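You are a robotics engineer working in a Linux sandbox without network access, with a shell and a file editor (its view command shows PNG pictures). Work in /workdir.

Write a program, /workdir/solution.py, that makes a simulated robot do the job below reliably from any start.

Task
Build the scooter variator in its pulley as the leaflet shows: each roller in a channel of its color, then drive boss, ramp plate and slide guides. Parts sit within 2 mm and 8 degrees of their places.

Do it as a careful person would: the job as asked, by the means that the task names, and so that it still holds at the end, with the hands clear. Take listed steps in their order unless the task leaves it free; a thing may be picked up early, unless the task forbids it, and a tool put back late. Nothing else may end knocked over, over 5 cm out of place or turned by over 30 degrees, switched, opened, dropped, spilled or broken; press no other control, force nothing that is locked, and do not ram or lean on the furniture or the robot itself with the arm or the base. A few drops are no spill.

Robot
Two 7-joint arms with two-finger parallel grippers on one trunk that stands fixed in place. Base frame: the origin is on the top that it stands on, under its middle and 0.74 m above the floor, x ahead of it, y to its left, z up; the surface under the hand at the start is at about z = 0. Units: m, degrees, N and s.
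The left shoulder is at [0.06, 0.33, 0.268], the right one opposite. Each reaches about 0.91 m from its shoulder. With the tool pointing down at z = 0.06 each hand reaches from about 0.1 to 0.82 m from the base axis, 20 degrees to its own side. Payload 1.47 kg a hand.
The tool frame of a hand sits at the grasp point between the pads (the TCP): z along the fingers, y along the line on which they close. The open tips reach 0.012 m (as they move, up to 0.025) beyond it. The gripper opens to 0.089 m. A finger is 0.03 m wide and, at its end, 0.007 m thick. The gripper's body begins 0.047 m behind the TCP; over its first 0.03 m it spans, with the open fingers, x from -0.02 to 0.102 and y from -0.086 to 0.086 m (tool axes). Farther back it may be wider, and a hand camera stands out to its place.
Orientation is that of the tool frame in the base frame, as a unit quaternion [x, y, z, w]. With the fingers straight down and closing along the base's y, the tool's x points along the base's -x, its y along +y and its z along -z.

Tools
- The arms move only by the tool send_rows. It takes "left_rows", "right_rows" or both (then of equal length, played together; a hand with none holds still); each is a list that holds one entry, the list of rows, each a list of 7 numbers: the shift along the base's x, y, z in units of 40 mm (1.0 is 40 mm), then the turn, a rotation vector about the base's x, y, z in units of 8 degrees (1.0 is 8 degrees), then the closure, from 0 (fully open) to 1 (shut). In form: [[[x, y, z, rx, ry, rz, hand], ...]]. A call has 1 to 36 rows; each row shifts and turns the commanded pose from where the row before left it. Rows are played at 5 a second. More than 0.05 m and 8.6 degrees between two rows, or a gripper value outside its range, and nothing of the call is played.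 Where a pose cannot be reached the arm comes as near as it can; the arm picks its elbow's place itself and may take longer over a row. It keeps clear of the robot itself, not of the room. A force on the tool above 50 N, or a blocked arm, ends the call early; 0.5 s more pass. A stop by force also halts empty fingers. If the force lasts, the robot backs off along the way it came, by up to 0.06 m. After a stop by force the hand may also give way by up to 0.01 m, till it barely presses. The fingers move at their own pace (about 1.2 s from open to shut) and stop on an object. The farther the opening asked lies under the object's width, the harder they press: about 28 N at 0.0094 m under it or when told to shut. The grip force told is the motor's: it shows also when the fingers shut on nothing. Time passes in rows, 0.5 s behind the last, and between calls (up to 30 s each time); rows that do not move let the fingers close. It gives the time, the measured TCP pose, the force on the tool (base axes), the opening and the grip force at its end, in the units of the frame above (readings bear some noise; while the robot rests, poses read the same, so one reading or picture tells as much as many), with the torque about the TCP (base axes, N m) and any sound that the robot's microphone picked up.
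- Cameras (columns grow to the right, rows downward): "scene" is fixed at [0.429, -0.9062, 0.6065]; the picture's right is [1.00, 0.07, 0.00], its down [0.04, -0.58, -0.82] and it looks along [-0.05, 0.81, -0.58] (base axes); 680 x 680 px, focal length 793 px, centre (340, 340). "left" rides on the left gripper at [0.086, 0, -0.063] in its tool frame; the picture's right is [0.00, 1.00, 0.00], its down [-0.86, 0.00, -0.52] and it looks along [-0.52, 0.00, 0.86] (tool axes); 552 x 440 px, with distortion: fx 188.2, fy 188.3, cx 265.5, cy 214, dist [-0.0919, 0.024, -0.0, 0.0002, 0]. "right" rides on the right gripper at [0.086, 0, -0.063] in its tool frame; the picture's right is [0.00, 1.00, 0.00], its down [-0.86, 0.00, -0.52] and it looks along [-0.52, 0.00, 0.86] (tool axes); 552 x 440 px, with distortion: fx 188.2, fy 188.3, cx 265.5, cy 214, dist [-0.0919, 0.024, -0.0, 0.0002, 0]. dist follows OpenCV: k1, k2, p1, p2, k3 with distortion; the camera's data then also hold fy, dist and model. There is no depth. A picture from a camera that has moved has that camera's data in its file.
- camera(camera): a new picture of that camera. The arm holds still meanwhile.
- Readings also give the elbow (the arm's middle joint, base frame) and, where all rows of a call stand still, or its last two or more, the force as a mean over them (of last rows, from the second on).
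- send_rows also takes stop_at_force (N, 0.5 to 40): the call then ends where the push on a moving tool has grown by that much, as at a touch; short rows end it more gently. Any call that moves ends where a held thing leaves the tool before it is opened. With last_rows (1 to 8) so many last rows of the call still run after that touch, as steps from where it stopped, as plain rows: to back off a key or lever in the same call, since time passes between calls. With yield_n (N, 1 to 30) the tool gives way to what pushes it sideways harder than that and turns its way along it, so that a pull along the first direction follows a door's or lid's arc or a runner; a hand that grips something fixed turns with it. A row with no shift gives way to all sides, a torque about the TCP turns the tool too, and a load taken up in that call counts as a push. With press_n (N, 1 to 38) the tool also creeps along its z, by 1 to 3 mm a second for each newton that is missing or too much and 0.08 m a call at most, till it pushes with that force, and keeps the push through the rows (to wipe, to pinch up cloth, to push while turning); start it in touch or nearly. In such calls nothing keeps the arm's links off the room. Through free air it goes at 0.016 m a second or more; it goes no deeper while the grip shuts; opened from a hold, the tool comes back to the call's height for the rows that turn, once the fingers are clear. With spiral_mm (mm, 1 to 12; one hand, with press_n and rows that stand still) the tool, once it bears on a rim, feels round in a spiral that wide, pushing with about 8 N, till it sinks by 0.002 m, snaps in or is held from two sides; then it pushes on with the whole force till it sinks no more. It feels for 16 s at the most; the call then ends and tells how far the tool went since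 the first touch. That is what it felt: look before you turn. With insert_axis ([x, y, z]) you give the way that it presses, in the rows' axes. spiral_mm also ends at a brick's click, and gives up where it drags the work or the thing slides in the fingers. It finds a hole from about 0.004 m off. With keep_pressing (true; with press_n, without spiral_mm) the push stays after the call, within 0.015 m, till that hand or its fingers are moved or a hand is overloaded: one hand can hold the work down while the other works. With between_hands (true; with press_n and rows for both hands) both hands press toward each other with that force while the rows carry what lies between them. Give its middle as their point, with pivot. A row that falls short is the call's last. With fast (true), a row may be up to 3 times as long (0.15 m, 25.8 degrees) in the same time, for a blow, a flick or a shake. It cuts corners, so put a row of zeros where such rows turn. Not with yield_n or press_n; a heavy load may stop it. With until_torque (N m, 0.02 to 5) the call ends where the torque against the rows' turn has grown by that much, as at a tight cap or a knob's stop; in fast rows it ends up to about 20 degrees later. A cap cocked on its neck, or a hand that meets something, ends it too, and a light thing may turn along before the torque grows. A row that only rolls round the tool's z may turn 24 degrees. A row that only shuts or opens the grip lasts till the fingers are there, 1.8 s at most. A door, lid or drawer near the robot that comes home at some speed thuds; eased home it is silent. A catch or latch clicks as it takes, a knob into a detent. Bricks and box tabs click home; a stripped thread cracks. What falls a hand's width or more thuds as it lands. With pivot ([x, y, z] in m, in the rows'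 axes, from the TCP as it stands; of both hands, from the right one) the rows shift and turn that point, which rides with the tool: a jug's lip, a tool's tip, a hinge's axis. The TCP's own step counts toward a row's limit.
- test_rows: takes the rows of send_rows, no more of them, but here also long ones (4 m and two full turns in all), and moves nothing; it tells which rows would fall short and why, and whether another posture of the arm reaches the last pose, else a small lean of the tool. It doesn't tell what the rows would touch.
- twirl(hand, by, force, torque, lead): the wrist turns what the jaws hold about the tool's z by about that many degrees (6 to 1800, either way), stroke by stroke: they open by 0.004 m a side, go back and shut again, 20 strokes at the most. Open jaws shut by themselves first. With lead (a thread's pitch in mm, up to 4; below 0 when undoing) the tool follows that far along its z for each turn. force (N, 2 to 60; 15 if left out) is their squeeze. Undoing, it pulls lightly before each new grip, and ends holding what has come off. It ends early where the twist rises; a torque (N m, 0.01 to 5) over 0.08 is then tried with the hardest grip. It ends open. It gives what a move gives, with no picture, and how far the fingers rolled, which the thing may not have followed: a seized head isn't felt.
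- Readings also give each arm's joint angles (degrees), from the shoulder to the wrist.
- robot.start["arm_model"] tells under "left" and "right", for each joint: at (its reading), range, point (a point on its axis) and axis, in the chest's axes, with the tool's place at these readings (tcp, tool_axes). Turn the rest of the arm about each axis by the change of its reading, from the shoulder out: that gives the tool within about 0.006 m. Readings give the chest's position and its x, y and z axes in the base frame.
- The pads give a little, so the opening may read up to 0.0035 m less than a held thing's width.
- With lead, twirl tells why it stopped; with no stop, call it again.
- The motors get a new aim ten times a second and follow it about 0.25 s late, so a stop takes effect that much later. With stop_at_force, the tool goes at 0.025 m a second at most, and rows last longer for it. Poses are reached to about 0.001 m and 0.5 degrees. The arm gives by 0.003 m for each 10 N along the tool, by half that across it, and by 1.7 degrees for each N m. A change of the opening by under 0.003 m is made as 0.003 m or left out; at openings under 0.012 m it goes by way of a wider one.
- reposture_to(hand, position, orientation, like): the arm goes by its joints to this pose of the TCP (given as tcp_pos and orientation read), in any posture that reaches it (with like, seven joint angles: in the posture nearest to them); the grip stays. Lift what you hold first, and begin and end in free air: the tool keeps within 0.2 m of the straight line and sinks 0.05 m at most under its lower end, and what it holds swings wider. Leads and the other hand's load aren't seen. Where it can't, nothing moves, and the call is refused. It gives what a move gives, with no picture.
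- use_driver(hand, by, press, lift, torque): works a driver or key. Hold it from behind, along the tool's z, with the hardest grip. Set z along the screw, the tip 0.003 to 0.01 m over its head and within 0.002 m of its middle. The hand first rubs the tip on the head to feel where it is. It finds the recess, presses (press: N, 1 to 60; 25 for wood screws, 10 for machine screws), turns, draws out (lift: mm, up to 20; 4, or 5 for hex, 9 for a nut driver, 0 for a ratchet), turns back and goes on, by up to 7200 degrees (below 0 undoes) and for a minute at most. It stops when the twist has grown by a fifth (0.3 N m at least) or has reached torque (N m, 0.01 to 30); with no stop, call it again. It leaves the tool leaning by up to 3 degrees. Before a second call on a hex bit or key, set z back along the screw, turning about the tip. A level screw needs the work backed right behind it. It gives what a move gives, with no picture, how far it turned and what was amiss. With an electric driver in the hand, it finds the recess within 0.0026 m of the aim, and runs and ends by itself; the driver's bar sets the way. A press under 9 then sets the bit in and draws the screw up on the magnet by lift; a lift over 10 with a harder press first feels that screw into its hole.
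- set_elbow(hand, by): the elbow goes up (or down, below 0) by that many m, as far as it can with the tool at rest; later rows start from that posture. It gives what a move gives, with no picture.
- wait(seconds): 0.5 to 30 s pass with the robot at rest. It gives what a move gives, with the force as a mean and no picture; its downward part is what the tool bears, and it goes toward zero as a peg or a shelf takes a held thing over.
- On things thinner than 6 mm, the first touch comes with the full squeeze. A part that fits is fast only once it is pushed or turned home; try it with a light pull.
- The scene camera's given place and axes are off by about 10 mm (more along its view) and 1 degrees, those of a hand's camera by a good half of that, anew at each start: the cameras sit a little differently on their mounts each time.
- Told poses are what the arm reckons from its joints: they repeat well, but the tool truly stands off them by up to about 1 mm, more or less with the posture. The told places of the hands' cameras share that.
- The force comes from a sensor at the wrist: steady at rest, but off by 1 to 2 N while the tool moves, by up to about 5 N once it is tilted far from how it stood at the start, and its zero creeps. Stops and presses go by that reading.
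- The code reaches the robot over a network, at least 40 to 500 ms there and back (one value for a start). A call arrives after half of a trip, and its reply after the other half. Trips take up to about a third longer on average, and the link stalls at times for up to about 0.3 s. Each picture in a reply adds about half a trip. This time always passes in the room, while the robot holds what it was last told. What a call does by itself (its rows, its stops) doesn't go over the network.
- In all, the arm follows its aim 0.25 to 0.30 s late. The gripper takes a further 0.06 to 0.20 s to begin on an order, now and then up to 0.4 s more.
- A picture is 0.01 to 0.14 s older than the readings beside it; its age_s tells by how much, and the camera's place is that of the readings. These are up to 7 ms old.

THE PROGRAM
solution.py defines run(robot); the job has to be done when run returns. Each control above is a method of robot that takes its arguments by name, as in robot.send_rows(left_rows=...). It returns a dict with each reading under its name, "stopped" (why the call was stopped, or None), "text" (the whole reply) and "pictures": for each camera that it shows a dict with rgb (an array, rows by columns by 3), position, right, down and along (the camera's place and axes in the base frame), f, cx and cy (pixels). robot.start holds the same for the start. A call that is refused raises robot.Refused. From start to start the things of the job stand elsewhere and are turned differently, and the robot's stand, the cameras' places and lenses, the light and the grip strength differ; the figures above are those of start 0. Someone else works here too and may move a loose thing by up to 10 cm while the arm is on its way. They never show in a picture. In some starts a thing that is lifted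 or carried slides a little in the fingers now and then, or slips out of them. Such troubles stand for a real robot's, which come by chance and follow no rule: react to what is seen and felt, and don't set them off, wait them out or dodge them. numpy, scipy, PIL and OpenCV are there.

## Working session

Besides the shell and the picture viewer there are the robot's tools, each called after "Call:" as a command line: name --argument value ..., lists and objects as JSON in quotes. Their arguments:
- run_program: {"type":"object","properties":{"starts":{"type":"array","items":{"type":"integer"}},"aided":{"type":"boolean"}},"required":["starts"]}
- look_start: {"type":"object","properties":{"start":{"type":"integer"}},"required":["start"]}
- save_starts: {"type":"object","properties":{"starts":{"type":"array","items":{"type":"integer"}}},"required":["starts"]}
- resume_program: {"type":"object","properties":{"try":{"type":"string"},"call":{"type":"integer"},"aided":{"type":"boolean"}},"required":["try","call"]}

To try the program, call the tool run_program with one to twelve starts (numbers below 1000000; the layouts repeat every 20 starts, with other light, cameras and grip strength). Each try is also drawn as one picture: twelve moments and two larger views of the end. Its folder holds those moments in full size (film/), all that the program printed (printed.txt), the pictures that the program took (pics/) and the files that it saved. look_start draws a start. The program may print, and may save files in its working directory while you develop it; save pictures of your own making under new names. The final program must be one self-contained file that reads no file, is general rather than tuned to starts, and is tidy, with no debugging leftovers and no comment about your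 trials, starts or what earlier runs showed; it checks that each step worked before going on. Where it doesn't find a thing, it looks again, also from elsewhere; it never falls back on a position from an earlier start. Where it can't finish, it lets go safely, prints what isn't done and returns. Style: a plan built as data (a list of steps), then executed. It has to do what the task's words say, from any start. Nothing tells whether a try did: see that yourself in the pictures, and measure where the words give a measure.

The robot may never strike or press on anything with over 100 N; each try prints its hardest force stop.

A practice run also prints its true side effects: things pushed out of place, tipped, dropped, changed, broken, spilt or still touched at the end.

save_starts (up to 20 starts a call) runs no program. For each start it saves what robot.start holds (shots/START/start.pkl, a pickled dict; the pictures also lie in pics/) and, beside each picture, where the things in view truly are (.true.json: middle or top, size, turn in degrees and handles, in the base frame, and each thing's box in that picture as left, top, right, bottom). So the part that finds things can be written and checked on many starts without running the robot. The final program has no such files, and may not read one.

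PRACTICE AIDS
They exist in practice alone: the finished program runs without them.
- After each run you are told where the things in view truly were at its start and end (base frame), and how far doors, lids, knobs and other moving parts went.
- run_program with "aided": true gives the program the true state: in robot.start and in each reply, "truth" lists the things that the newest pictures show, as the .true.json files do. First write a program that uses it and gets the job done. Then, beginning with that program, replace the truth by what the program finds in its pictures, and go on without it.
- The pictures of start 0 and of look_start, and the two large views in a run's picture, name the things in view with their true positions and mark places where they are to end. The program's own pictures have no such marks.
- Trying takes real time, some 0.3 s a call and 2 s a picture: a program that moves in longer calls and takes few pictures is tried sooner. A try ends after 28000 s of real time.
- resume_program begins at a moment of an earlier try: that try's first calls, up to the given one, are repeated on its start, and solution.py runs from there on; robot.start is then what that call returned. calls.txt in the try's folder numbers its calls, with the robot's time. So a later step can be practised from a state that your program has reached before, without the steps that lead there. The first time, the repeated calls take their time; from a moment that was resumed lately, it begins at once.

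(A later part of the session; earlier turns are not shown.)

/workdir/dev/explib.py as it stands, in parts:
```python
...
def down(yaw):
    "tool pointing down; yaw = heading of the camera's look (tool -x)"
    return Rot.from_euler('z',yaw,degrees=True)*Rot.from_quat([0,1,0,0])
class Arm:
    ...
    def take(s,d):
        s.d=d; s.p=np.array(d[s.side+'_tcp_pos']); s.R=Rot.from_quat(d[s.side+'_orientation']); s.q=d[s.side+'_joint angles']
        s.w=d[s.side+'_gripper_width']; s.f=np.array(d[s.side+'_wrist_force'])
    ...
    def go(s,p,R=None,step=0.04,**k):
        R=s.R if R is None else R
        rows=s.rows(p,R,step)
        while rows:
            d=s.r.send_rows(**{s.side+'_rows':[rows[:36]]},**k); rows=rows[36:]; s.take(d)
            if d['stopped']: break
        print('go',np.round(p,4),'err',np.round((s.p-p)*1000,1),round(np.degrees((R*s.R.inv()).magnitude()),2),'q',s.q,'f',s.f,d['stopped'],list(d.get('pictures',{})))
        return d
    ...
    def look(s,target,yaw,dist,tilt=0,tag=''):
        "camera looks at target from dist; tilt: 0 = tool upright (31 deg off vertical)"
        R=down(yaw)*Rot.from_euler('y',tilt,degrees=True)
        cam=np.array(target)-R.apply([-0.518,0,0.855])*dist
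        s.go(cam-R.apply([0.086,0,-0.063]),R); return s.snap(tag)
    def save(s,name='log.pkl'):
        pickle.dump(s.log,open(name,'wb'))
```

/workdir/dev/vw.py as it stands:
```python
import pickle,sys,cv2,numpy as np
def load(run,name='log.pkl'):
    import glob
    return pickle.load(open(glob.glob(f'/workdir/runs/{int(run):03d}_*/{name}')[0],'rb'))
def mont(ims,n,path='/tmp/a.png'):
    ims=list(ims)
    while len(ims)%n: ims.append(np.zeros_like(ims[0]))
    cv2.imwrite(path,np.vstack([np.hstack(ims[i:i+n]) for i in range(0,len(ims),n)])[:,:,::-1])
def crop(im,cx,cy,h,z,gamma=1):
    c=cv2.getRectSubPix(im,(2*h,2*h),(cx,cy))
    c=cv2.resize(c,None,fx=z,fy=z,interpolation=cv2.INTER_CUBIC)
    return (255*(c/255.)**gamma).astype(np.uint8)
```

View /tmp/a.png

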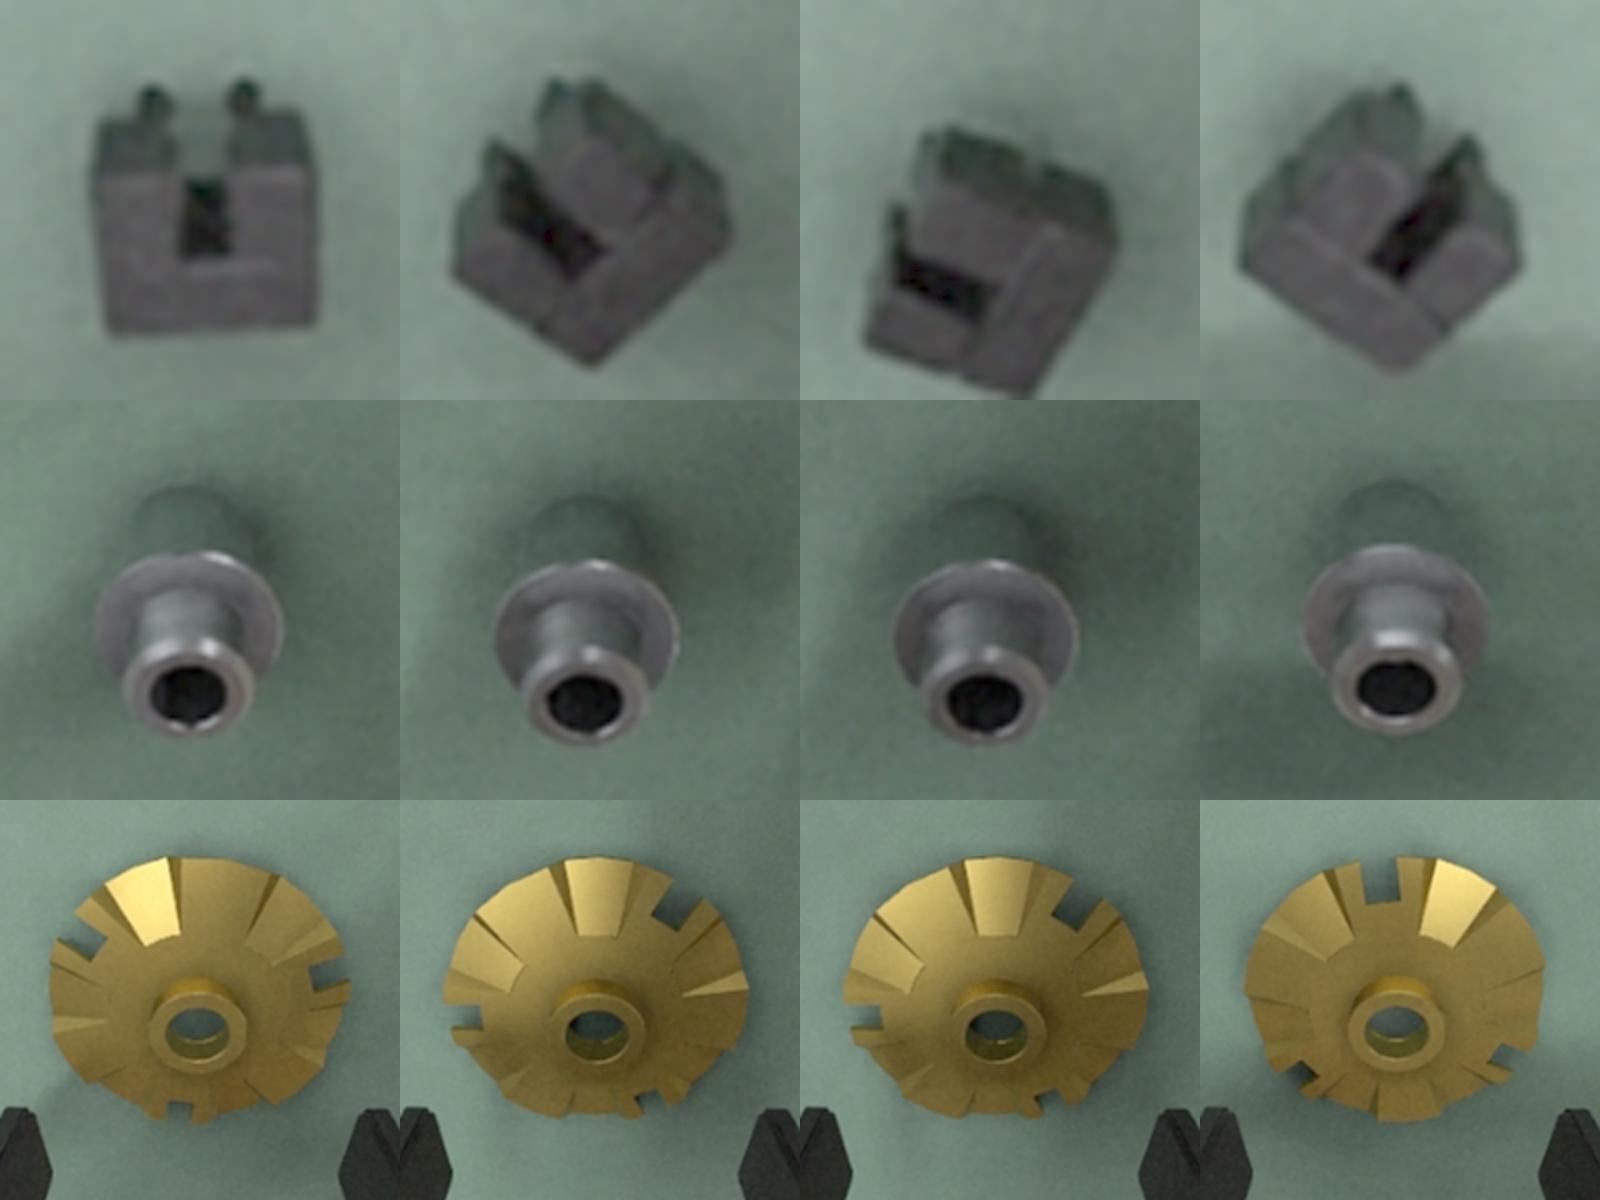

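```bash
cd /workdir && cat > dev/e2.py <<'E'
def run(robot):
    th=robot.start['truth']
    get=lambda n:[np.array(t['centre']) for t in th if t['name']==n]
    L=Arm(robot,'left'); L.go([0.3,0.4,0.35],down(0))
    a=Arm(robot,'right')
    P=get('variator pulley')[0]
    a.go([0.36,-0.25,0.2],down(45))
    def raw(row,n=1):
        p0=a.p;R0=a.R
        d=robot.send_rows(right_rows=[[row]*n]); a.take(d); print('raw',row,n,np.round((a.p-p0)*1000,1),np.round(np.degrees((a.R*R0.inv()).as_rotvec()),2),d['time'])
    raw([0]*7); raw([0]*7,5)
    for i in range(6): raw([0.005,0,0,0,0,0,0])
    for i in range(6): raw([-0.005,0,0,0,0,0,0])
    for i in range(4): raw([0,0.0125,0,0,0,0,0])
    for i in range(4): raw([0,0,0.0125,0,0,0,0])
    for i in range(4): raw([0,0,0,0,0,0.025,0])
    # pulley from all round
    for yaw,tilt,dist in ((45,31,.11),(45,31,.16),(45,0,.14),(45,-15,.17),(90,0,.14),(90,-15,.17),(135,0,.14),(135,15,.12),(180,0,.14),(180,15,.12),(180,-20,.18),(225,0,.14),(225,-20,.18),(270,0,.14),(180,0,.2),(90,31,.11),(90,45,.09),(0,0,.14),(0,-25,.19),(0,31,.11)):
        a.look(P+[0,0,0.01],yaw,dist,tilt,'pulley')
    a.go([0.36,-0.25,0.2],down(45))
    # leaflet
    C=get('leaflet')[0]; Rl=Rot.from_euler('z',-44,degrees=True)
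    for u,v in ((0.15,0.08),(0.05,0.08),(-0.05,0.08),(-0.05,0.19),(0.05,0.19),(0.15,0.19)):
        t=C*[1,1,0]+Rl.apply([u,-0.0965+v*0.5,v*0.866])
        a.look(t,46,0.17,-15,'leaf')
    a.go([0.36,-0.25,0.2],down(45))
    a.save()
E
cat dev/explib.py dev/e2.py > solution.py
```

```text
(no output)
```

Call:
run_program --starts '[0]' --aided true

```text
start 0: the program ran to its end; ended at 90 s after 82 calls; force stops 1, the hardest at 50 N; side effects: none; picture: runs/004_start0/film.png
truly, at the start (base frame, m): red roller middle [0.218, 0.021, 0.02], turned -48.0 degrees; yellow roller middle [0.253, -0.018, 0.02], turned -48.0 degrees; red roller middle [0.288, -0.056, 0.02], turned -48.0 degrees; yellow roller middle [0.258, 0.057, 0.02], turned -48.0 degrees; red roller middle [0.293, 0.019, 0.02], turned -48.0 degrees; yellow roller middle [0.328, -0.02, 0.02], turned -48.0 degrees; drive boss middle [0.48, -0.143, 0.025], turned 144.0 degrees; ramp plate middle [0.562, -0.293, 0.01], turned -159.0 degrees; slide guide middle [0.22, -0.14, 0.008], turned 153.0 degrees; slide guide middle [0.261, -0.301, 0.008], turned 139.0 degrees; slide guide middle [0.463, -0.434, 0.008], turned -175.0 degrees; leaflet middle [0.622, -0.009, 0.133], turned -44.0 degrees; variator pulley middle [0.357, -0.209, 0.035], turned -45.0 degrees; roller rest middle [0.273, 0.0, 0.007], turned -48.0 degrees
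truly, at the end (base frame, m): red roller middle [0.218, 0.021, 0.02], turned -48.0 degrees; yellow roller middle [0.253, -0.018, 0.02], turned -48.0 degrees; red roller middle [0.288, -0.056, 0.02], turned -48.0 degrees; yellow roller middle [0.258, 0.057, 0.02], turned -48.0 degrees; red roller middle [0.293, 0.019, 0.02], turned -48.0 degrees; yellow roller middle [0.328, -0.02, 0.02], turned -48.0 degrees; drive boss middle [0.48, -0.143, 0.025], turned 144.0 degrees; ramp plate middle [0.562, -0.293, 0.01], turned -159.0 degrees; slide guide middle [0.22, -0.14, 0.008], turned 153.0 degrees; slide guide middle [0.261, -0.301, 0.008], turned 139.0 degrees; slide guide middle [0.463, -0.434, 0.008], turned -175.0 degrees; variator pulley middle [0.357, -0.209, 0.035], turned -45.0 degrees; roller rest middle [0.273, 0.0, 0.007], turned -48.0 degrees; leaflet middle [0.622, -0.009, 0.133], turned -44.0 degrees
.1, 18.2, 19.8] f [0.1 0.1 0.5] None []
go [ 0.3949 -0.209   0.1279] err [ 0.7 -0.5 -0.3] 0.27 q [-3.5, 1.6, 20.1, 131.1, 5.4, 66.6, 13.8] f [ 0.1  0.2 -0.3] None []
go [ 0.3475 -0.2185  0.1017] err [-0.7  0.   0.2] 0.31 q [2.7, -20.5, 19.8, 159.4, 10.8, 40.3, -32.1] f [0.3 0.2 0.4] None []
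go [ 0.3838 -0.1822  0.1279] err [ 0.3  0.2 -0. ] 0.27 q [0.2, 1.8, 28.0, 130.9, -7.2, 67.0, -12.6] f [0.1 0.1 0.2] None []
go [ 0.357  -0.2225  0.1017] err [-0.5 -0.3  0.1] 0.23 q [5.1, -18.3, 15.6, 158.0, 7.6, 39.8, -75.7] f [0.  0.2 0. ] None []
go [ 0.3746 -0.209   0.153 ] err [0.3 0.8 0.6] 0.36 q [-10.1, -23.3, 30.8, 149.8, 15.1, 51.2, 9.1] f [0.1 0.4 0.4] None []
go [ 0.357  -0.1681  0.0567] err [-0.4 -0.4  0.6] 0.18 q [-61.9, -35.0, 104.7, 139.3, 12.8, 53.3, 119.6] f [-1.5  0.1  5.7] None []
go [ 0.357  -0.1713  0.027 ] err [ 0.6  6.9 27.3] 8.68 q [-65.0, -39.6, 109.0, 134.9, 12.4, 57.9, 121.0] f [-0.5  0.8  2.6] stopped in row 2 (right hand): the force on the tool passed its limit at 50 N (the readings are from after the stop); the commanded pose is now the measured one []
go [ 0.3705 -0.209   0.1017] err [ 0.7 -0.1  1.1] 0.47 q [-49.4, -41.3, 72.0, 151.1, 49.3, 55.6, 164.3] f [0.  0.1 0.6] None []
go [ 0.3037 -0.209   0.1299] err [ 26.9  -0.1 -11.2] 10.3 q [-23.9, -59.1, 62.3, 166.9, 59.7, 51.4, 167.0] f [0.1 0.2 0.3] None []
go [ 0.3979 -0.209   0.0567] err [0.1 0.3 0. ] 0.31 q [-103.2, -43.6, 111.7, 120.2, 40.9, 83.7, 162.8] f [ 0.4  0.  -0.2] None []
go [ 0.36 -0.25  0.2 ] err [ 0.  -0.5  0.5] 0.45 q [-39.2, -45.5, 46.5, 147.8, 33.6, 70.6, 119.7] f [ 0.  -0.2  0.4] None []
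go [ 0.6745 -0.1706  0.1483] err [ 0.5 -0.1 -0.1] 0.31 q [-127.4, -39.7, 128.0, 93.8, 48.9, 56.1, 118.0] f [0.  0.3 0. ] None []
go [ 0.6025 -0.1011  0.1483] err [-1.2  0.2 -0.3] 0.13 q [-110.1, -30.5, 124.6, 108.4, 44.4, 47.2, 126.2] f [-0.1 -0.2 -0.2] None []
go [ 0.5306 -0.0317  0.1483] err [ 0.8 -0.1 -0.3] 0.35 q [-92.7, -25.0, 120.1, 117.1, 39.3, 40.9, 138.4] f [-0.1  0.2  0.4] None []
go [0.5688 0.0079 0.2436] err [-0.4 -0.5  0.7] 0.18 q [-97.3, -28.1, 118.7, 97.1, 35.1, 57.8, 145.3] f [0.  0.  0.5] None []
go [ 0.6407 -0.0616  0.2436] err [ 0.1 -0.  -0.5] 0.28 q [-114.8, -34.2, 123.4, 87.1, 40.2, 63.6, 135.1] f [-0.2  0.   0.6] None []
go [ 0.7127 -0.131   0.2436] err [0.6 0.7 0. ] 0.28 q [-133.0, -43.9, 126.6, 70.3, 46.0, 72.0, 128.4] f [0.  0.2 0.3] None []
go [ 0.36 -0.25  0.2 ] err [ 0.  -0.3 -0.1] 0.52 q [-36.6, -43.9, 44.8, 148.1, 31.9, 69.1, 121.8] f [ 0.1 -0.1  0.5] None []
```

```bash
cd /workdir; grep raw runs/004_start0/printed.txt | cut -c1-110;  python3 -c "
import sys; sys.path.insert(0,'dev')
from vw import *
L=load(4)
mont([crop(L[i]['pic']['rgb'],265,214,70,6,.8) for i in (20,21,22,23)],2)
mont([crop(L[i]['pic']['rgb'],265,214,125,3,.8) for i in (0,3,10,12)],2,'/tmp/b.png')
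"
```

```text
raw [0, 0, 0, 0, 0, 0, 0] 1 [ 0.3 -0.2  0.3] [ 0.04 -0.11 -0.15] 5.9
raw [0, 0, 0, 0, 0, 0, 0] 5 [0. 0. 0.] [0. 0. 0.] 7.7
raw [0.005, 0, 0, 0, 0, 0, 0] 1 [0. 0. 0.] [0. 0. 0.] 8.6
raw [0.005, 0, 0, 0, 0, 0, 0] 1 [ 0.9  0.2 -0.1] [0. 0. 0.] 9.6
raw [0.005, 0, 0, 0, 0, 0, 0] 1 [-0.1  0.   0. ] [0. 0. 0.] 10.6
raw [0.005, 0, 0, 0, 0, 0, 0] 1 [0. 0. 0.] [0. 0. 0.] 11.5
raw [0.005, 0, 0, 0, 0, 0, 0] 1 [0. 0. 0.] [0. 0. 0.] 12.4
raw [0.005, 0, 0, 0, 0, 0, 0] 1 [0. 0. 0.] [0. 0. 0.] 13.4
raw [-0.005, 0, 0, 0, 0, 0, 0] 1 [0. 0. 0.] [0. 0. 0.] 14.3
raw [-0.005, 0, 0, 0, 0, 0, 0] 1 [0. 0. 0.] [0. 0. 0.] 15.3
raw [-0.005, 0, 0, 0, 0, 0, 0] 1 [0. 0. 0.] [0. 0. 0.] 16.3
raw [-0.005, 0, 0, 0, 0, 0, 0] 1 [0. 0. 0.] [0. 0. 0.] 17.2
raw [-0.005, 0, 0, 0, 0, 0, 0] 1 [0. 0. 0.] [0. 0. 0.] 18.2
raw [-0.005, 0, 0, 0, 0, 0, 0] 1 [0. 0. 0.] [0. 0. 0.] 19.1
raw [0, 0.0125, 0, 0, 0, 0, 0] 1 [-1.1  0.8  0.1] [0. 0. 0.] 20.0
raw [0, 0.0125, 0, 0, 0, 0, 0] 1 [0. 0. 0.] [0. 0. 0.] 21.0
raw [0, 0.0125, 0, 0, 0, 0, 0] 1 [0. 0. 0.] [0. 0. 0.] 21.9
raw [0, 0.0125, 0, 0, 0, 0, 0] 1 [ 1.3  1.4 -0.1] [0. 0. 0.] 22.9
raw [0, 0, 0.0125, 0, 0, 0, 0] 1 [-0.1  0.  -0.1] [0. 0. 0.] 23.8
raw [0, 0, 0.0125, 0, 0, 0, 0] 1 [-0.2 -0.2  1.1] [0. 0. 0.] 24.8
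raw [0, 0, 0.0125, 0, 0, 0, 0] 1 [ 0.   0.  -0.1] [0. 0. 0.] 25.7
raw [0, 0, 0.0125, 0, 0, 0, 0] 1 [0.1 0.1 1.1] [0. 0. 0.] 26.6
raw [0, 0, 0, 0, 0, 0.025, 0] 1 [ 0.   0.  -0.1] [0. 0. 0.] 27.6
raw [0, 0, 0, 0, 0, 0.025, 0] 1 [0. 0. 0.] [0. 0. 0.] 28.5
raw [0, 0, 0, 0, 0, 0.025, 0] 1 [0. 0. 0.] [-0.    0.    0.51] 29.4
raw [0, 0, 0, 0, 0, 0.025, 0] 1 [0. 0. 0.] [0. 0. 0.] 30.4
```

View /tmp/a.png

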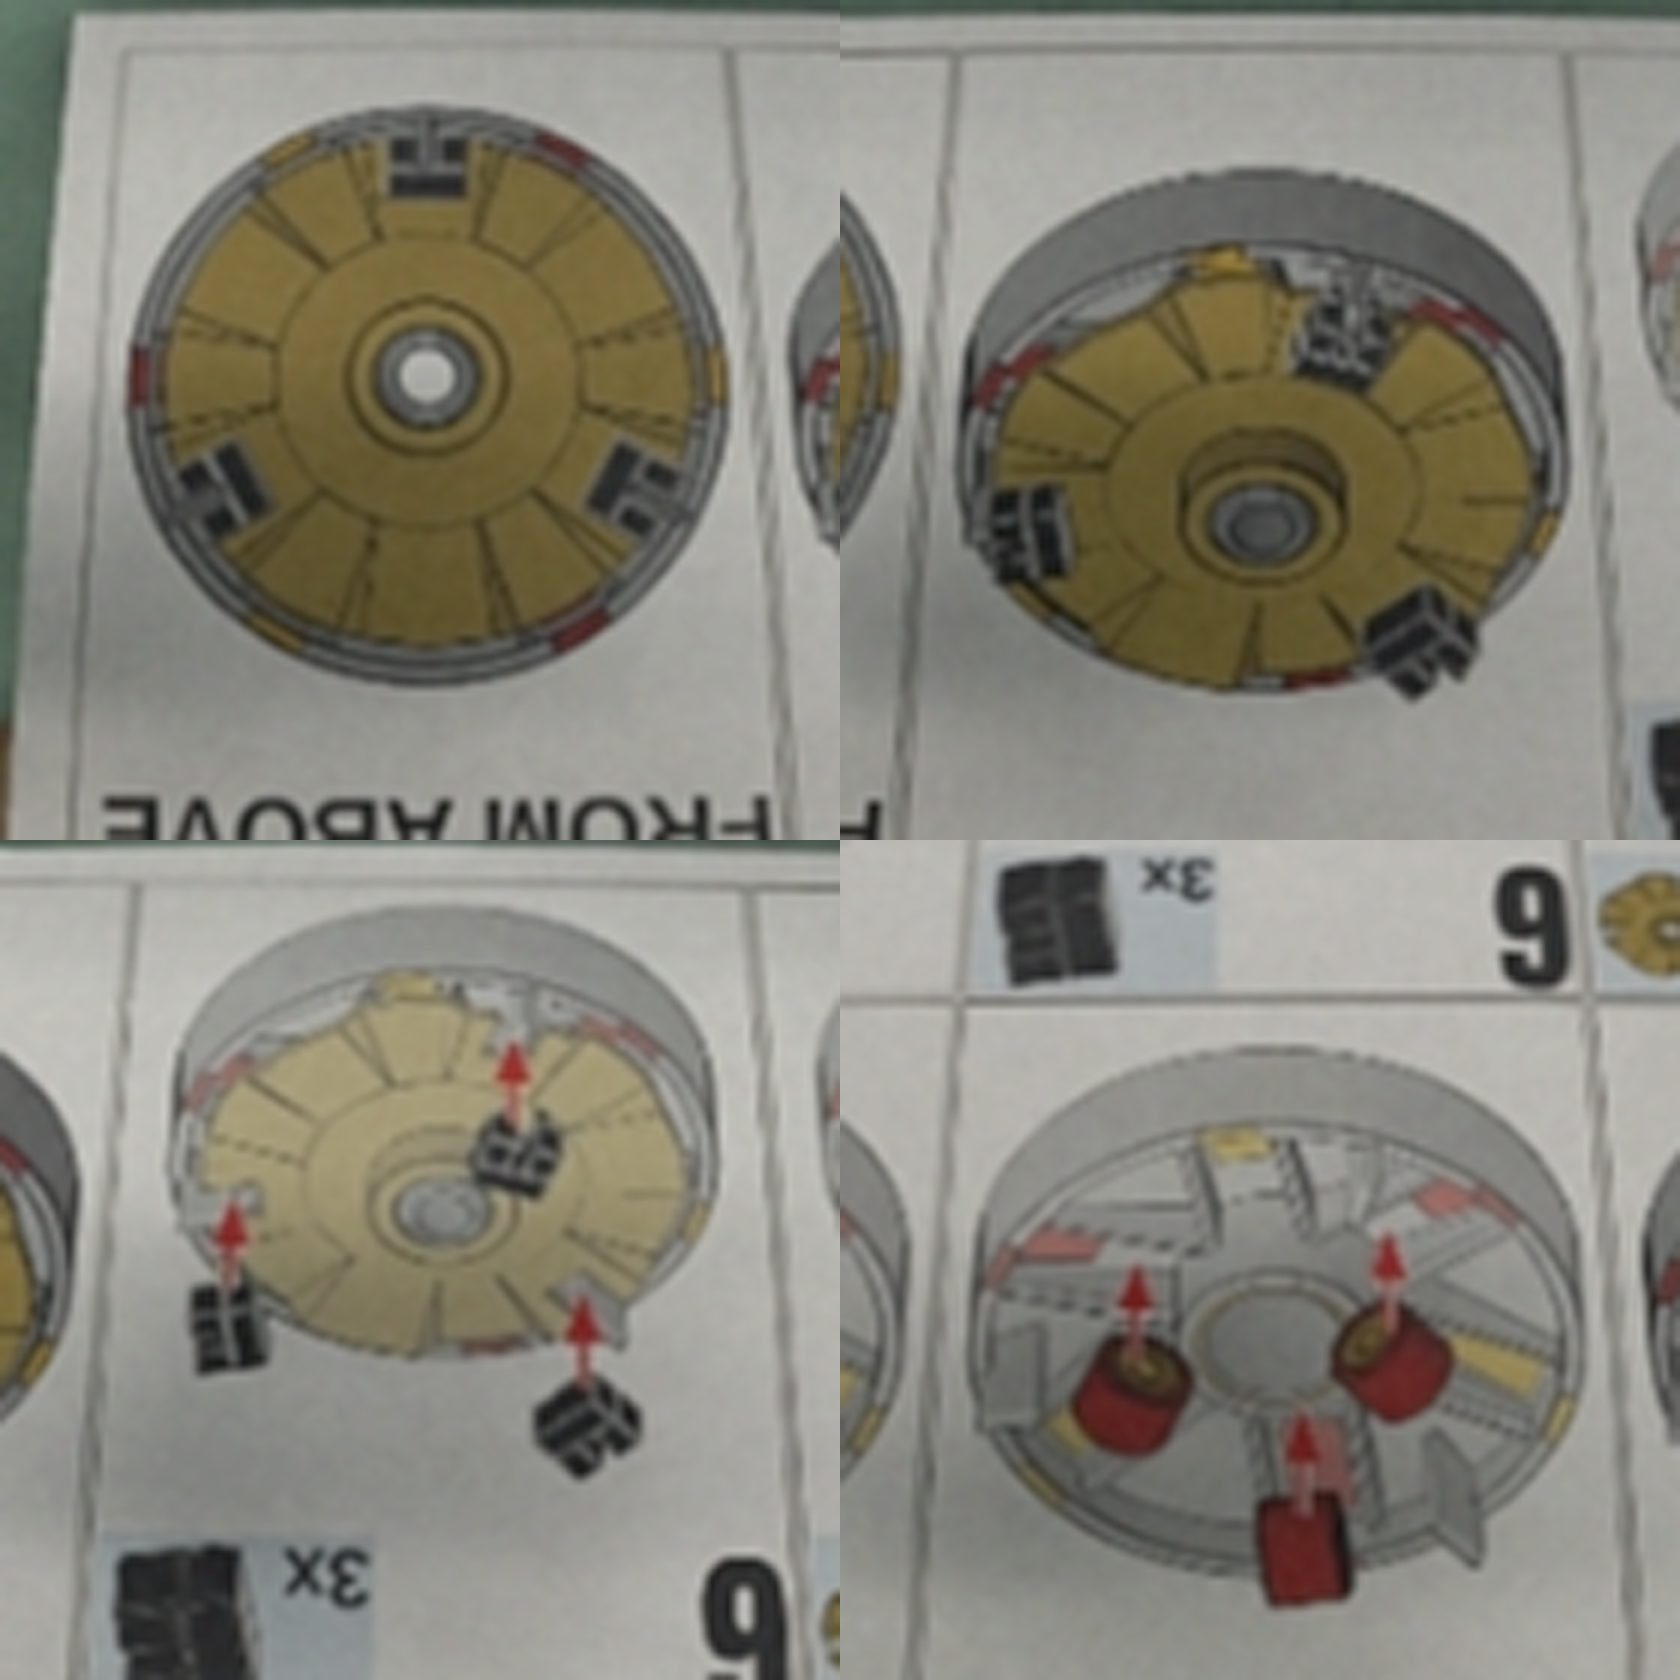

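```bash
cd /workdir; cat > dev/geo.py <<'E'
import numpy as np,cv2
from scipy.spatial.transform import Rotation as Rot
from scipy.optimize import least_squares
class Cam:
    def __init__(s,pic,he=np.zeros(6)):
        s.pic=pic; R=np.array([pic['right'],pic['down'],pic['along']]).T
        u,_,v=np.linalg.svd(R); R=u@v
        s.p=np.array(pic['position'])+R@he[:3]; s.R=R@Rot.from_rotvec(he[3:6]).as_matrix()
        s.f=np.array([pic['f'],pic.get('fy',pic['f'])]); s.c=np.array([pic['cx'],pic['cy']]); s.d=np.array(pic.get('dist',np.zeros(5)))
        if len(he)>6: s.f=s.f*(1+he[6]); s.c=s.c+he[7:9]; s.d=s.d+np.r_[he[9],0,0,0,0]
    def proj(s,P):
        q=(np.asarray(P)-s.p)@s.R; x=q[...,0]/q[...,2]; y=q[...,1]/q[...,2]; r=x*x+y*y; k1,k2,p1,p2,k3=s.d
        k=1+r*(k1+r*(k2+r*k3))
        return np.stack([x*k+2*p1*x*y+p2*(r+2*x*x),y*k+p1*(r+2*y*y)+2*p2*x*y],-1)*s.f+s.c
    def ray(s,uv):
        uv=np.asarray(uv,float); K=np.array([[s.f[0],0,s.c[0]],[0,s.f[1],s.c[1]],[0,0,1]])
        n=cv2.undistortPointsIter(uv.reshape(-1,1,2),K,s.d,None,None,(3,30,1e-9)).reshape(uv.shape)
        return np.concatenate([n,np.ones(uv.shape[:-1]+(1,))],-1)@s.R.T
    def onz(s,uv,z):
        r=s.ray(uv); return s.p+r*((z-s.p[2])/r[...,2])[...,None]
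    def ortho(s,c,z,half,res,yaw=0):
        g=np.arange(-half,half,res)+res/2; u,v=np.meshgrid(g,-g); ca,sa=np.cos(yaw),np.sin(yaw)
        uv=s.proj(np.stack([c[0]+ca*u-sa*v,c[1]+sa*u+ca*v,z+0*u],-1)).astype(np.float32)
        return cv2.remap(s.pic['rgb'],uv[...,0],uv[...,1],cv2.INTER_CUBIC)
def chroma(rgb):
    f=rgb.astype(np.float32); s=f.sum(2)+15
    return (f[...,0]-f[...,2])/s,(f[...,0]-f[...,1])/s
E
cat > dev/c1.py <<'E'
import sys; sys.path.insert(0,'dev')
from vw import *; from geo import *
L=[l for r in (3,4) for l in load(r) if l['tag'].startswith('pulley')]
print(len(L))
# detect patches
def blobs(rgb):
    a,b=chroma(rgb); m=(a>0.17).astype(np.uint8)
    n,lab,st,ce=cv2.connectedComponentsWithStats(m,connectivity=4); out=[]
    for i in range(1,n):
        if st[i,4]>=6:
            k=lab==i; out.append((ce[i],st[i,4],b[k].mean()/a[k].mean()))
    return out
B=[blobs(l['pic']['rgb']) for l in L]
def model(x):
    a=x[2]+np.arange(6)*np.pi/3
    return np.vstack([np.c_[x[0]+r*np.cos(a),x[1]+r*np.sin(a),z+0*a] for r,z in (x[3:5],x[5:7])])
x=np.r_[0.357,-0.209,np.radians(-15),0.058,0.044,0.042,0.03,np.zeros(10)]
for thr,free in ((14,13),(8,13),(4,13),(2,13),(1.2,13),(1.2,17)):
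    obs=[]
    for i,l in enumerate(L):
        uv=Cam(l['pic'],x[7:]).proj(model(x)); c=np.array([b[0] for b in B[i]])
        for k in range(12):
            d=np.linalg.norm(c-uv[k],axis=1); j=d.argmin()
            if d[j]<thr: obs.append((i,k,c[j]))
    def res(y):
        xx=np.r_[y,x[free:]]; M=model(xx); uv=[Cam(l['pic'],xx[7:]).proj(M) for l in L]
        return np.concatenate([uv[i][k]-c for i,k,c in obs])
    r=least_squares(res,x[:free],loss='soft_l1',f_scale=.4,x_scale='jac'); x=np.r_[r.x,x[free:]]
    print(len(obs),np.median(abs(r.fun)),np.round(x[:7]*1000,2),np.degrees(x[2]),np.round(x[7:10]*1000,2),np.degrees(x[10:13]).round(2),x[13:].round(4))
    if free==13: np.save('dev/x0.npy',x)
E
python3 dev/c1.py
```

```text
26
21 1.7887555456031379 [ 3.570300e+02 -2.097900e+02 -1.072200e+02  2.581590e+03  6.140441e+04
  4.831000e+01  1.949000e+01] -6.143274893170786 [-37.5   20.01 -19.18] [ 4.08 10.84 -4.77] [0. 0. 0. 0.]
19 0.9167081849761018 [ 3.561400e+02 -2.103700e+02 -1.207500e+02  5.640000e+00 -1.827223e+04
  4.553000e+01  2.267000e+01] -6.918589484865245 [-49.42  20.36  -8.28] [ 3.93 14.98 -2.75] [0. 0. 0. 0.]
14 0.06565408681603913 [ 354.97 -210.58   27.89   -0.   -408.08   49.92   14.73] 1.597843611608235 [-71.73  36.86 -13.79] [ 7.5  21.42 -8.93] [0. 0. 0. 0.]
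12 0.02378155165617102 [ 354.98 -210.74  -11.94    0.   -481.41   49.27   16.82] -0.6842567650030279 [-69.65  34.29 -15.98] [ 6.82 20.52 -6.81] [0. 0. 0. 0.]
11 0.008325066625658906 [ 355.89 -210.55  -26.39    0.   -999.35   41.08   18.52] -1.5121841056359095 [-48.34  21.85  10.42] [ 5.31 17.   -6.99] [0. 0. 0. 0.]
11 1.6046897144406103e-10 [ 355.7  -210.21 -107.39    0.   -709.46   41.29   15.73] -6.1531538220970665 [-52.93  15.83  13.41] [ 5.18 17.57 -3.29] [-0.0821 -0.8015 -1.8279  1.4427]
```

```bash
cd /workdir; sed -i 's/np.radians(-15)/np.radians(15)/' dev/c1.py; python3 dev/c1.py
```

```text
26
298 0.6402382264151925 [ 357.44 -208.39  280.66   57.97   44.95   45.29   32.05] 16.08086115648159 [-2.49 -3.91  0.36] [ 0.23  0.4  -0.53] [0. 0. 0. 0.]
294 0.5968894730670513 [ 357.4  -208.39  276.75   58.11   44.85   45.37   31.91] 15.856417202773356 [-2.41 -3.81  0.26] [ 0.3   0.36 -0.31] [0. 0. 0. 0.]
275 0.5395694392237118 [ 357.38 -208.42  279.97   58.44   44.58   45.47   31.75] 16.04087550037493 [-2.57 -3.81 -0.11] [ 0.32  0.43 -0.47] [0. 0. 0. 0.]
241 0.43158775466272914 [ 357.36 -208.33  284.43   58.47   44.7    45.44   31.81] 16.29692036363517 [-2.99 -3.64 -0.16] [ 0.36  0.57 -0.63] [0. 0. 0. 0.]
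180 0.28945711650433736 [ 357.3  -208.33  286.51   58.42   44.62   45.43   31.59] 16.416085015676867 [-3.05 -3.79  0.13] [ 0.31  0.59 -0.55] [0. 0. 0. 0.]
173 0.28070097102533964 [ 357.28 -208.33  287.13   59.16   44.53   46.3    31.3 ] 16.451223316311236 [-3.09 -3.64 -2.93] [ 0.18  0.61 -0.54] [-0.0028  0.0822  0.735   0.0682]
```

```bash
cd /workdir; python3 -c "
import sys; sys.path.insert(0,'dev')
from vw import *
L=load(4)
mont([crop(L[i]['pic']['rgb'],265,214,140,3,.8) for i in (0,3,10,16)],2,'/tmp/b.png')
"
```

```text
(no output)
```

View /tmp/b.png

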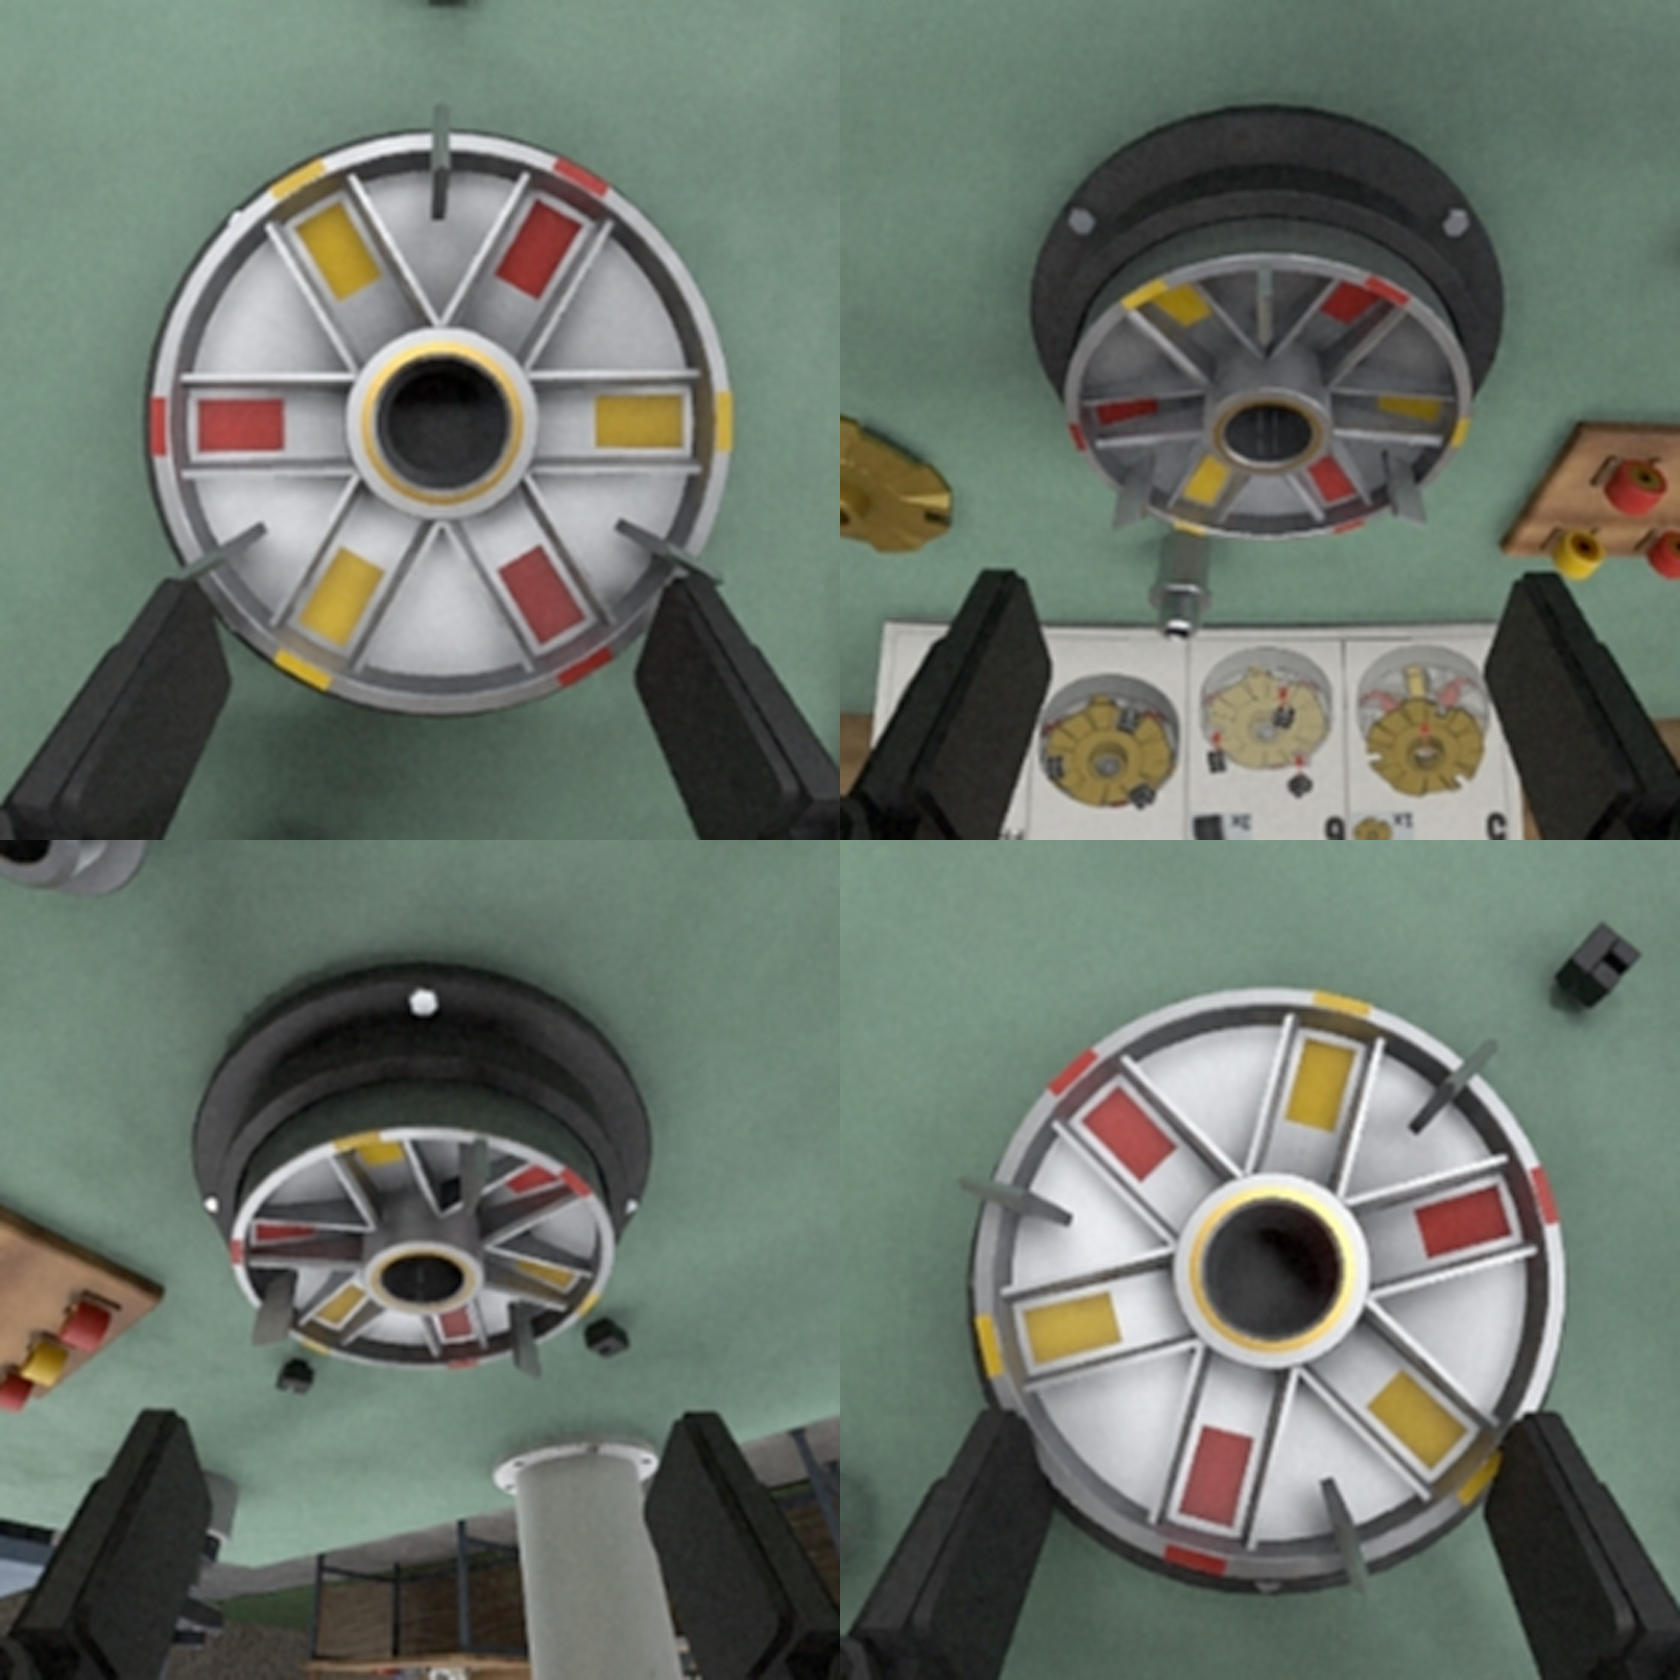

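```bash
cd /workdir; cat >> dev/geo.py <<'E'
from scipy.ndimage import map_coordinates,gaussian_filter
def find_edges(img,uv,nrm,reach,step=.25):
    "strongest fall of img along nrm (inside bright)"
    t=np.arange(-reach-.75,reach+.76,step)
    p=uv[:,None]+nrm[:,None]*t[None,:,None]
    v=map_coordinates(img,[p[...,1],p[...,0]],order=3,mode='nearest',prefilter=False)
    k=int(round(.5/step)); g=v[:,:-2*k]-v[:,2*k:]; t=t[k:-k]
    j=g[:,1:-1].argmax(1)+1; i=np.arange(len(j)); a,b,c=g[i,j-1],g[i,j],g[i,j+1]
    ok=(b>=a)&(b>=c)&(b>0)
    off=t[j]+step*np.clip(.5*(a-c)/np.minimum(a-2*b+c,-1e-9),-1,1)
    return off,b*ok
E
cat > dev/c2.py <<'E'
import sys; sys.path.insert(0,'dev')
from vw import *; from geo import *
L=[l for r in (3,4) for l in load(r) if l['tag'].startswith('pulley')]
x0=np.load('dev/x0.npy')
names='rimz rim_in rim_out rim_hw f_r0 f_z0 f_r1 f_z1 f_hw brass_r hubz bore_r borez stand_r standz'.split()
g0=np.array([44.6,57,60,6, 35.5,27,54,37,5.5, 15,45,12.6,45,80,5.])/1000
def seg(a,b,n,nrm):
    t=np.linspace(.2,.8,n)[:,None]; a=np.array(a);b=np.array(b)
    return a+(b-a)*t,np.tile(nrm,(n,1))
def model(g):
    G=dict(zip(names,g)); P=[];N=[];C=[];F=[]
    def add(pn,ch,f,a=0):
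        R=Rot.from_euler('z',a).as_matrix(); P.append(pn[0]@R.T); N.append(pn[1]@R.T); C.extend([ch]*len(pn[0])); F.extend([f]*len(pn[0]))
    for k in range(6):
        a=k*np.pi/3
        for s in (-1,1):
            add(seg([G['rim_in'],s*G['rim_hw'],G['rimz']],[G['rim_out'],s*G['rim_hw'],G['rimz']],2,[0,s,0]),0,0,a)
            add(seg([G['f_r0'],s*G['f_hw'],G['f_z0']],[G['f_r1'],s*G['f_hw'],G['f_z1']],4,[0,s,0]),0,1,a)
        add(seg([G['rim_in'],-.006,G['rimz']],[G['rim_in'],.006,G['rimz']],3,[-1,0,0]),0,2,a)
        add(seg([G['rim_out'],-.006,G['rimz']],[G['rim_out'],.006,G['rimz']],3,[1,0,0]),0,3,a)
        add(seg([G['f_r0'],-.005,G['f_z0']],[G['f_r0'],.005,G['f_z0']],3,[-.87,0,-.5]),0,4,a)
        add(seg([G['f_r1'],-.005,G['f_z1']],[G['f_r1'],.005,G['f_z1']],3,[.87,0,.5]),0,5,a)
    for r,z,ch,f,n in (('brass_r','hubz',0,6,24),('bore_r','borez',1,7,24),('stand_r','standz',2,8,48)):
        a=np.arange(n)*2*np.pi/n; d=np.c_[np.cos(a),np.sin(a),0*a]; add((d*G[r]+[0,0,G[z]],d),ch,f)
    return np.vstack(P),np.vstack(N),np.array(C),np.array(F)
def chans(rgb):
    f=rgb.astype(np.float32); return [gaussian_filter(c,.3) for c in (f[...,0]-f[...,2],-f.mean(2),-f[...,1])]
CH=[chans(l['pic']['rgb']) for l in L]
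he=np.r_[x0[7:13],np.zeros(4)]; Rp=Rot.from_euler('z',x0[2]).as_matrix(); Pp=np.r_[x0[:2],0]
def world(g):
    P,N,C,F=model(g); return P@Rp.T+Pp,N@Rp.T,C,F
poses=np.tile(he[:6],(len(L),1)); g=g0.copy(); intr=np.zeros(4)
def visible(cam,g):
    P,N,C,F=model(g); c=(cam.p-Pp)@Rp; ok=np.ones(len(P),bool)
    for t in np.linspace(.004,.06,60):
        d=c-P; q=P+d/np.linalg.norm(d,axis=1)[:,None]*t; r=np.hypot(q[:,0],q[:,1])
        hit=((r>.055)&(r<.061)&(q[:,2]<.0462))|((r<.019)&(q[:,2]<.0462))
        ok&=~(hit&np.isin(F,(1,4,5)))
        a=(np.arctan2(q[:,1],q[:,0])+np.pi/6)%(np.pi/3)-np.pi/6
        ok&=~((abs(abs(r*np.sin(a))-.009)<.002)&(q[:,2]<.027+(r-.02)*.42)&np.isin(F,(1,4,5)))
        ok&=~((r<.064)&(q[:,2]<.048)&(F==8))
    return ok
for it,reach in enumerate((2.5,2,1.5,1.5,1.5,1.5)):
    P,N,C,F=world(g); obs=[]
    for i,l in enumerate(L):
        cam=Cam(l['pic'],np.r_[poses[i],intr]); uv=cam.proj(P); T=np.cross(N,[0,0,1.]); 
        T[F==1]=np.cross(N[F==1],[0,0,1.]); rad=P-Pp; rad[:,2]=0; rad/=np.linalg.norm(rad,axis=1)[:,None]
        T[F==1]=T[F==1]*np.sign((T[F==1]*rad[F==1]).sum(1))[:,None]*.87+[0,0,.5]
        t=cam.proj(P+T*1e-4)-uv; n=np.c_[t[:,1],-t[:,0]]; n/=np.linalg.norm(n,axis=1)[:,None]
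        n*=np.sign(((cam.proj(P+N*1e-4)-uv)*n).sum(1))[:,None]
        off=np.zeros(len(P)); s=off.copy()
        for c in range(3): off[C==c],s[C==c]=find_edges(CH[i][c],uv[C==c],n[C==c],reach)
        ok=(s>5)&visible(cam,g)&(uv[:,1]<262)|((s>5)&visible(cam,g)&(abs(uv[:,0]-270)<60))
        facing=((cam.p-P)*N).sum(1)>0
        ok&=~((F==8)&facing)
        obs.append((np.where(ok)[0],(uv+n*off[:,None])[ok],n[ok]))
    fi=it>=4
    def res(y):
        gg=y[:len(g)].copy(); P,_,_,_=world(gg); ps=y[len(g)+4:].reshape(-1,6); ii=y[len(g):len(g)+4]*fi
        r=[((Cam(l['pic'],np.r_[ps[i],ii]).proj(P[k])-e)*n).sum(1) for i,(l,(k,e,n)) in enumerate(zip(L,obs))]
        d=ps-ps.mean(0)
        return np.concatenate(r+[(d[:,:3]/.0007*.15).ravel(),(d[:,3:]/.003*.15).ravel(),y[len(g):len(g)+4]*1e-3])
    r=least_squares(res,np.r_[g,intr,poses.ravel()],loss='soft_l1',f_scale=.15,x_scale='jac',max_nfev=8)
    g=r.x[:len(g)]; intr=r.x[len(g):len(g)+4]*fi; poses=r.x[len(g)+4:].reshape(-1,6)
    # re-centre pulley on told poses
    cams=[Cam(l['pic'],np.r_[poses[i],intr]) for i,l in enumerate(L)]
    def r2(y):
        Rz=Rot.from_euler('z',y[8]).as_matrix(); out=[]
        for l,c in zip(L,cams):
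            t=Cam(l['pic'],y[:6]); out+=[(Rz@(c.p-Pp)+Pp+np.r_[y[6:8],0]-t.p)*1000,Rot.from_matrix(Rz@c.R@t.R.T).as_rotvec()*200]
        return np.concatenate(out)
    y=least_squares(r2,np.r_[poses.mean(0),0,0,0]).x; Rz=Rot.from_euler('z',y[8]).as_matrix()
    for i,(l,c) in enumerate(zip(L,cams)):
        t=Cam(l['pic']); poses[i]=np.r_[t.R.T@(Rz@(c.p-Pp)+Pp+np.r_[y[6:8],0]-t.p),Rot.from_matrix(t.R.T@Rz@c.R).as_rotvec()]
    Pp=Pp+np.r_[y[6:8],0]; Rp=Rz@Rp
    nn=sum(len(o[0]) for o in obs); FF=np.concatenate([F[o[0]] for o in obs])
    if it in (3,5):
      print(nn,[round(np.median(abs(r.fun[:nn][FF==f])),2) for f in range(9)],dict(zip(names,(g*1000).round(2).tolist())),intr.round(4))
      print(' P',Pp.round(5),np.degrees(np.arctan2(Rp[1,0],Rp[0,0])),'he',(y[:3]*1000).round(2),np.degrees(y[3:6]).round(2),'sd',(poses.std(0)[:3]*1000).round(2),np.degrees(poses.std(0)[3:]).round(2))
    if it==3: pickle.dump(dict(poses=poses.copy(),Pp=Pp,Rp=Rp,he=y[:6]),open('dev/cal0.pkl','wb'))
E
time python3 dev/c2.py
```

```text
4863 [np.float64(0.11), np.float64(0.08), np.float64(0.16), np.float64(0.13), np.float64(0.09), np.float64(0.1), np.float64(0.16), np.float64(0.17), np.float64(0.14)] {'rimz': 45.63, 'rim_in': 56.88, 'rim_out': 60.02, 'rim_hw': 6.08, 'f_r0': 36.35, 'f_z0': 28.8, 'f_r1': 54.3, 'f_z1': 35.08, 'f_hw': 5.88, 'brass_r': 16.48, 'hubz': 46.7, 'bore_r': 13.38, 'borez': 45.36, 'stand_r': 80.62, 'standz': 8.91} [-0.  0.  0.  0.]
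 P [ 0.35701 -0.20813  0.     ] 15.826982328833683 he [-1.96 -3.62 -1.02] [ 0.33  0.26 -0.41] sd [0.77 0.5  0.39] [0.2  0.31 0.67]
4834 [np.float64(0.12), np.float64(0.08), np.float64(0.16), np.float64(0.12), np.float64(0.09), np.float64(0.1), np.float64(0.14), np.float64(0.17), np.float64(0.14)] {'rimz': 45.53, 'rim_in': 56.75, 'rim_out': 59.86, 'rim_hw': 6.07, 'f_r0': 36.31, 'f_z0': 28.85, 'f_r1': 54.14, 'f_z1': 35.09, 'f_hw': 5.87, 'brass_r': 16.49, 'hubz': 46.73, 'bore_r': 13.39, 'borez': 45.39, 'stand_r': 79.89, 'standz': 9.2} [ 0.0103 -0.2762  0.3359  0.0257]
 P [ 0.35704 -0.20812  0.     ] 15.905607777927502 he [-2.21 -3.68 -2.61] [ 0.19  0.27 -0.47] sd [0.77 0.53 0.39] [0.19 0.31 0.67]
real	0m23.011s
user	0m29.126s
sys	0m0.264s
```

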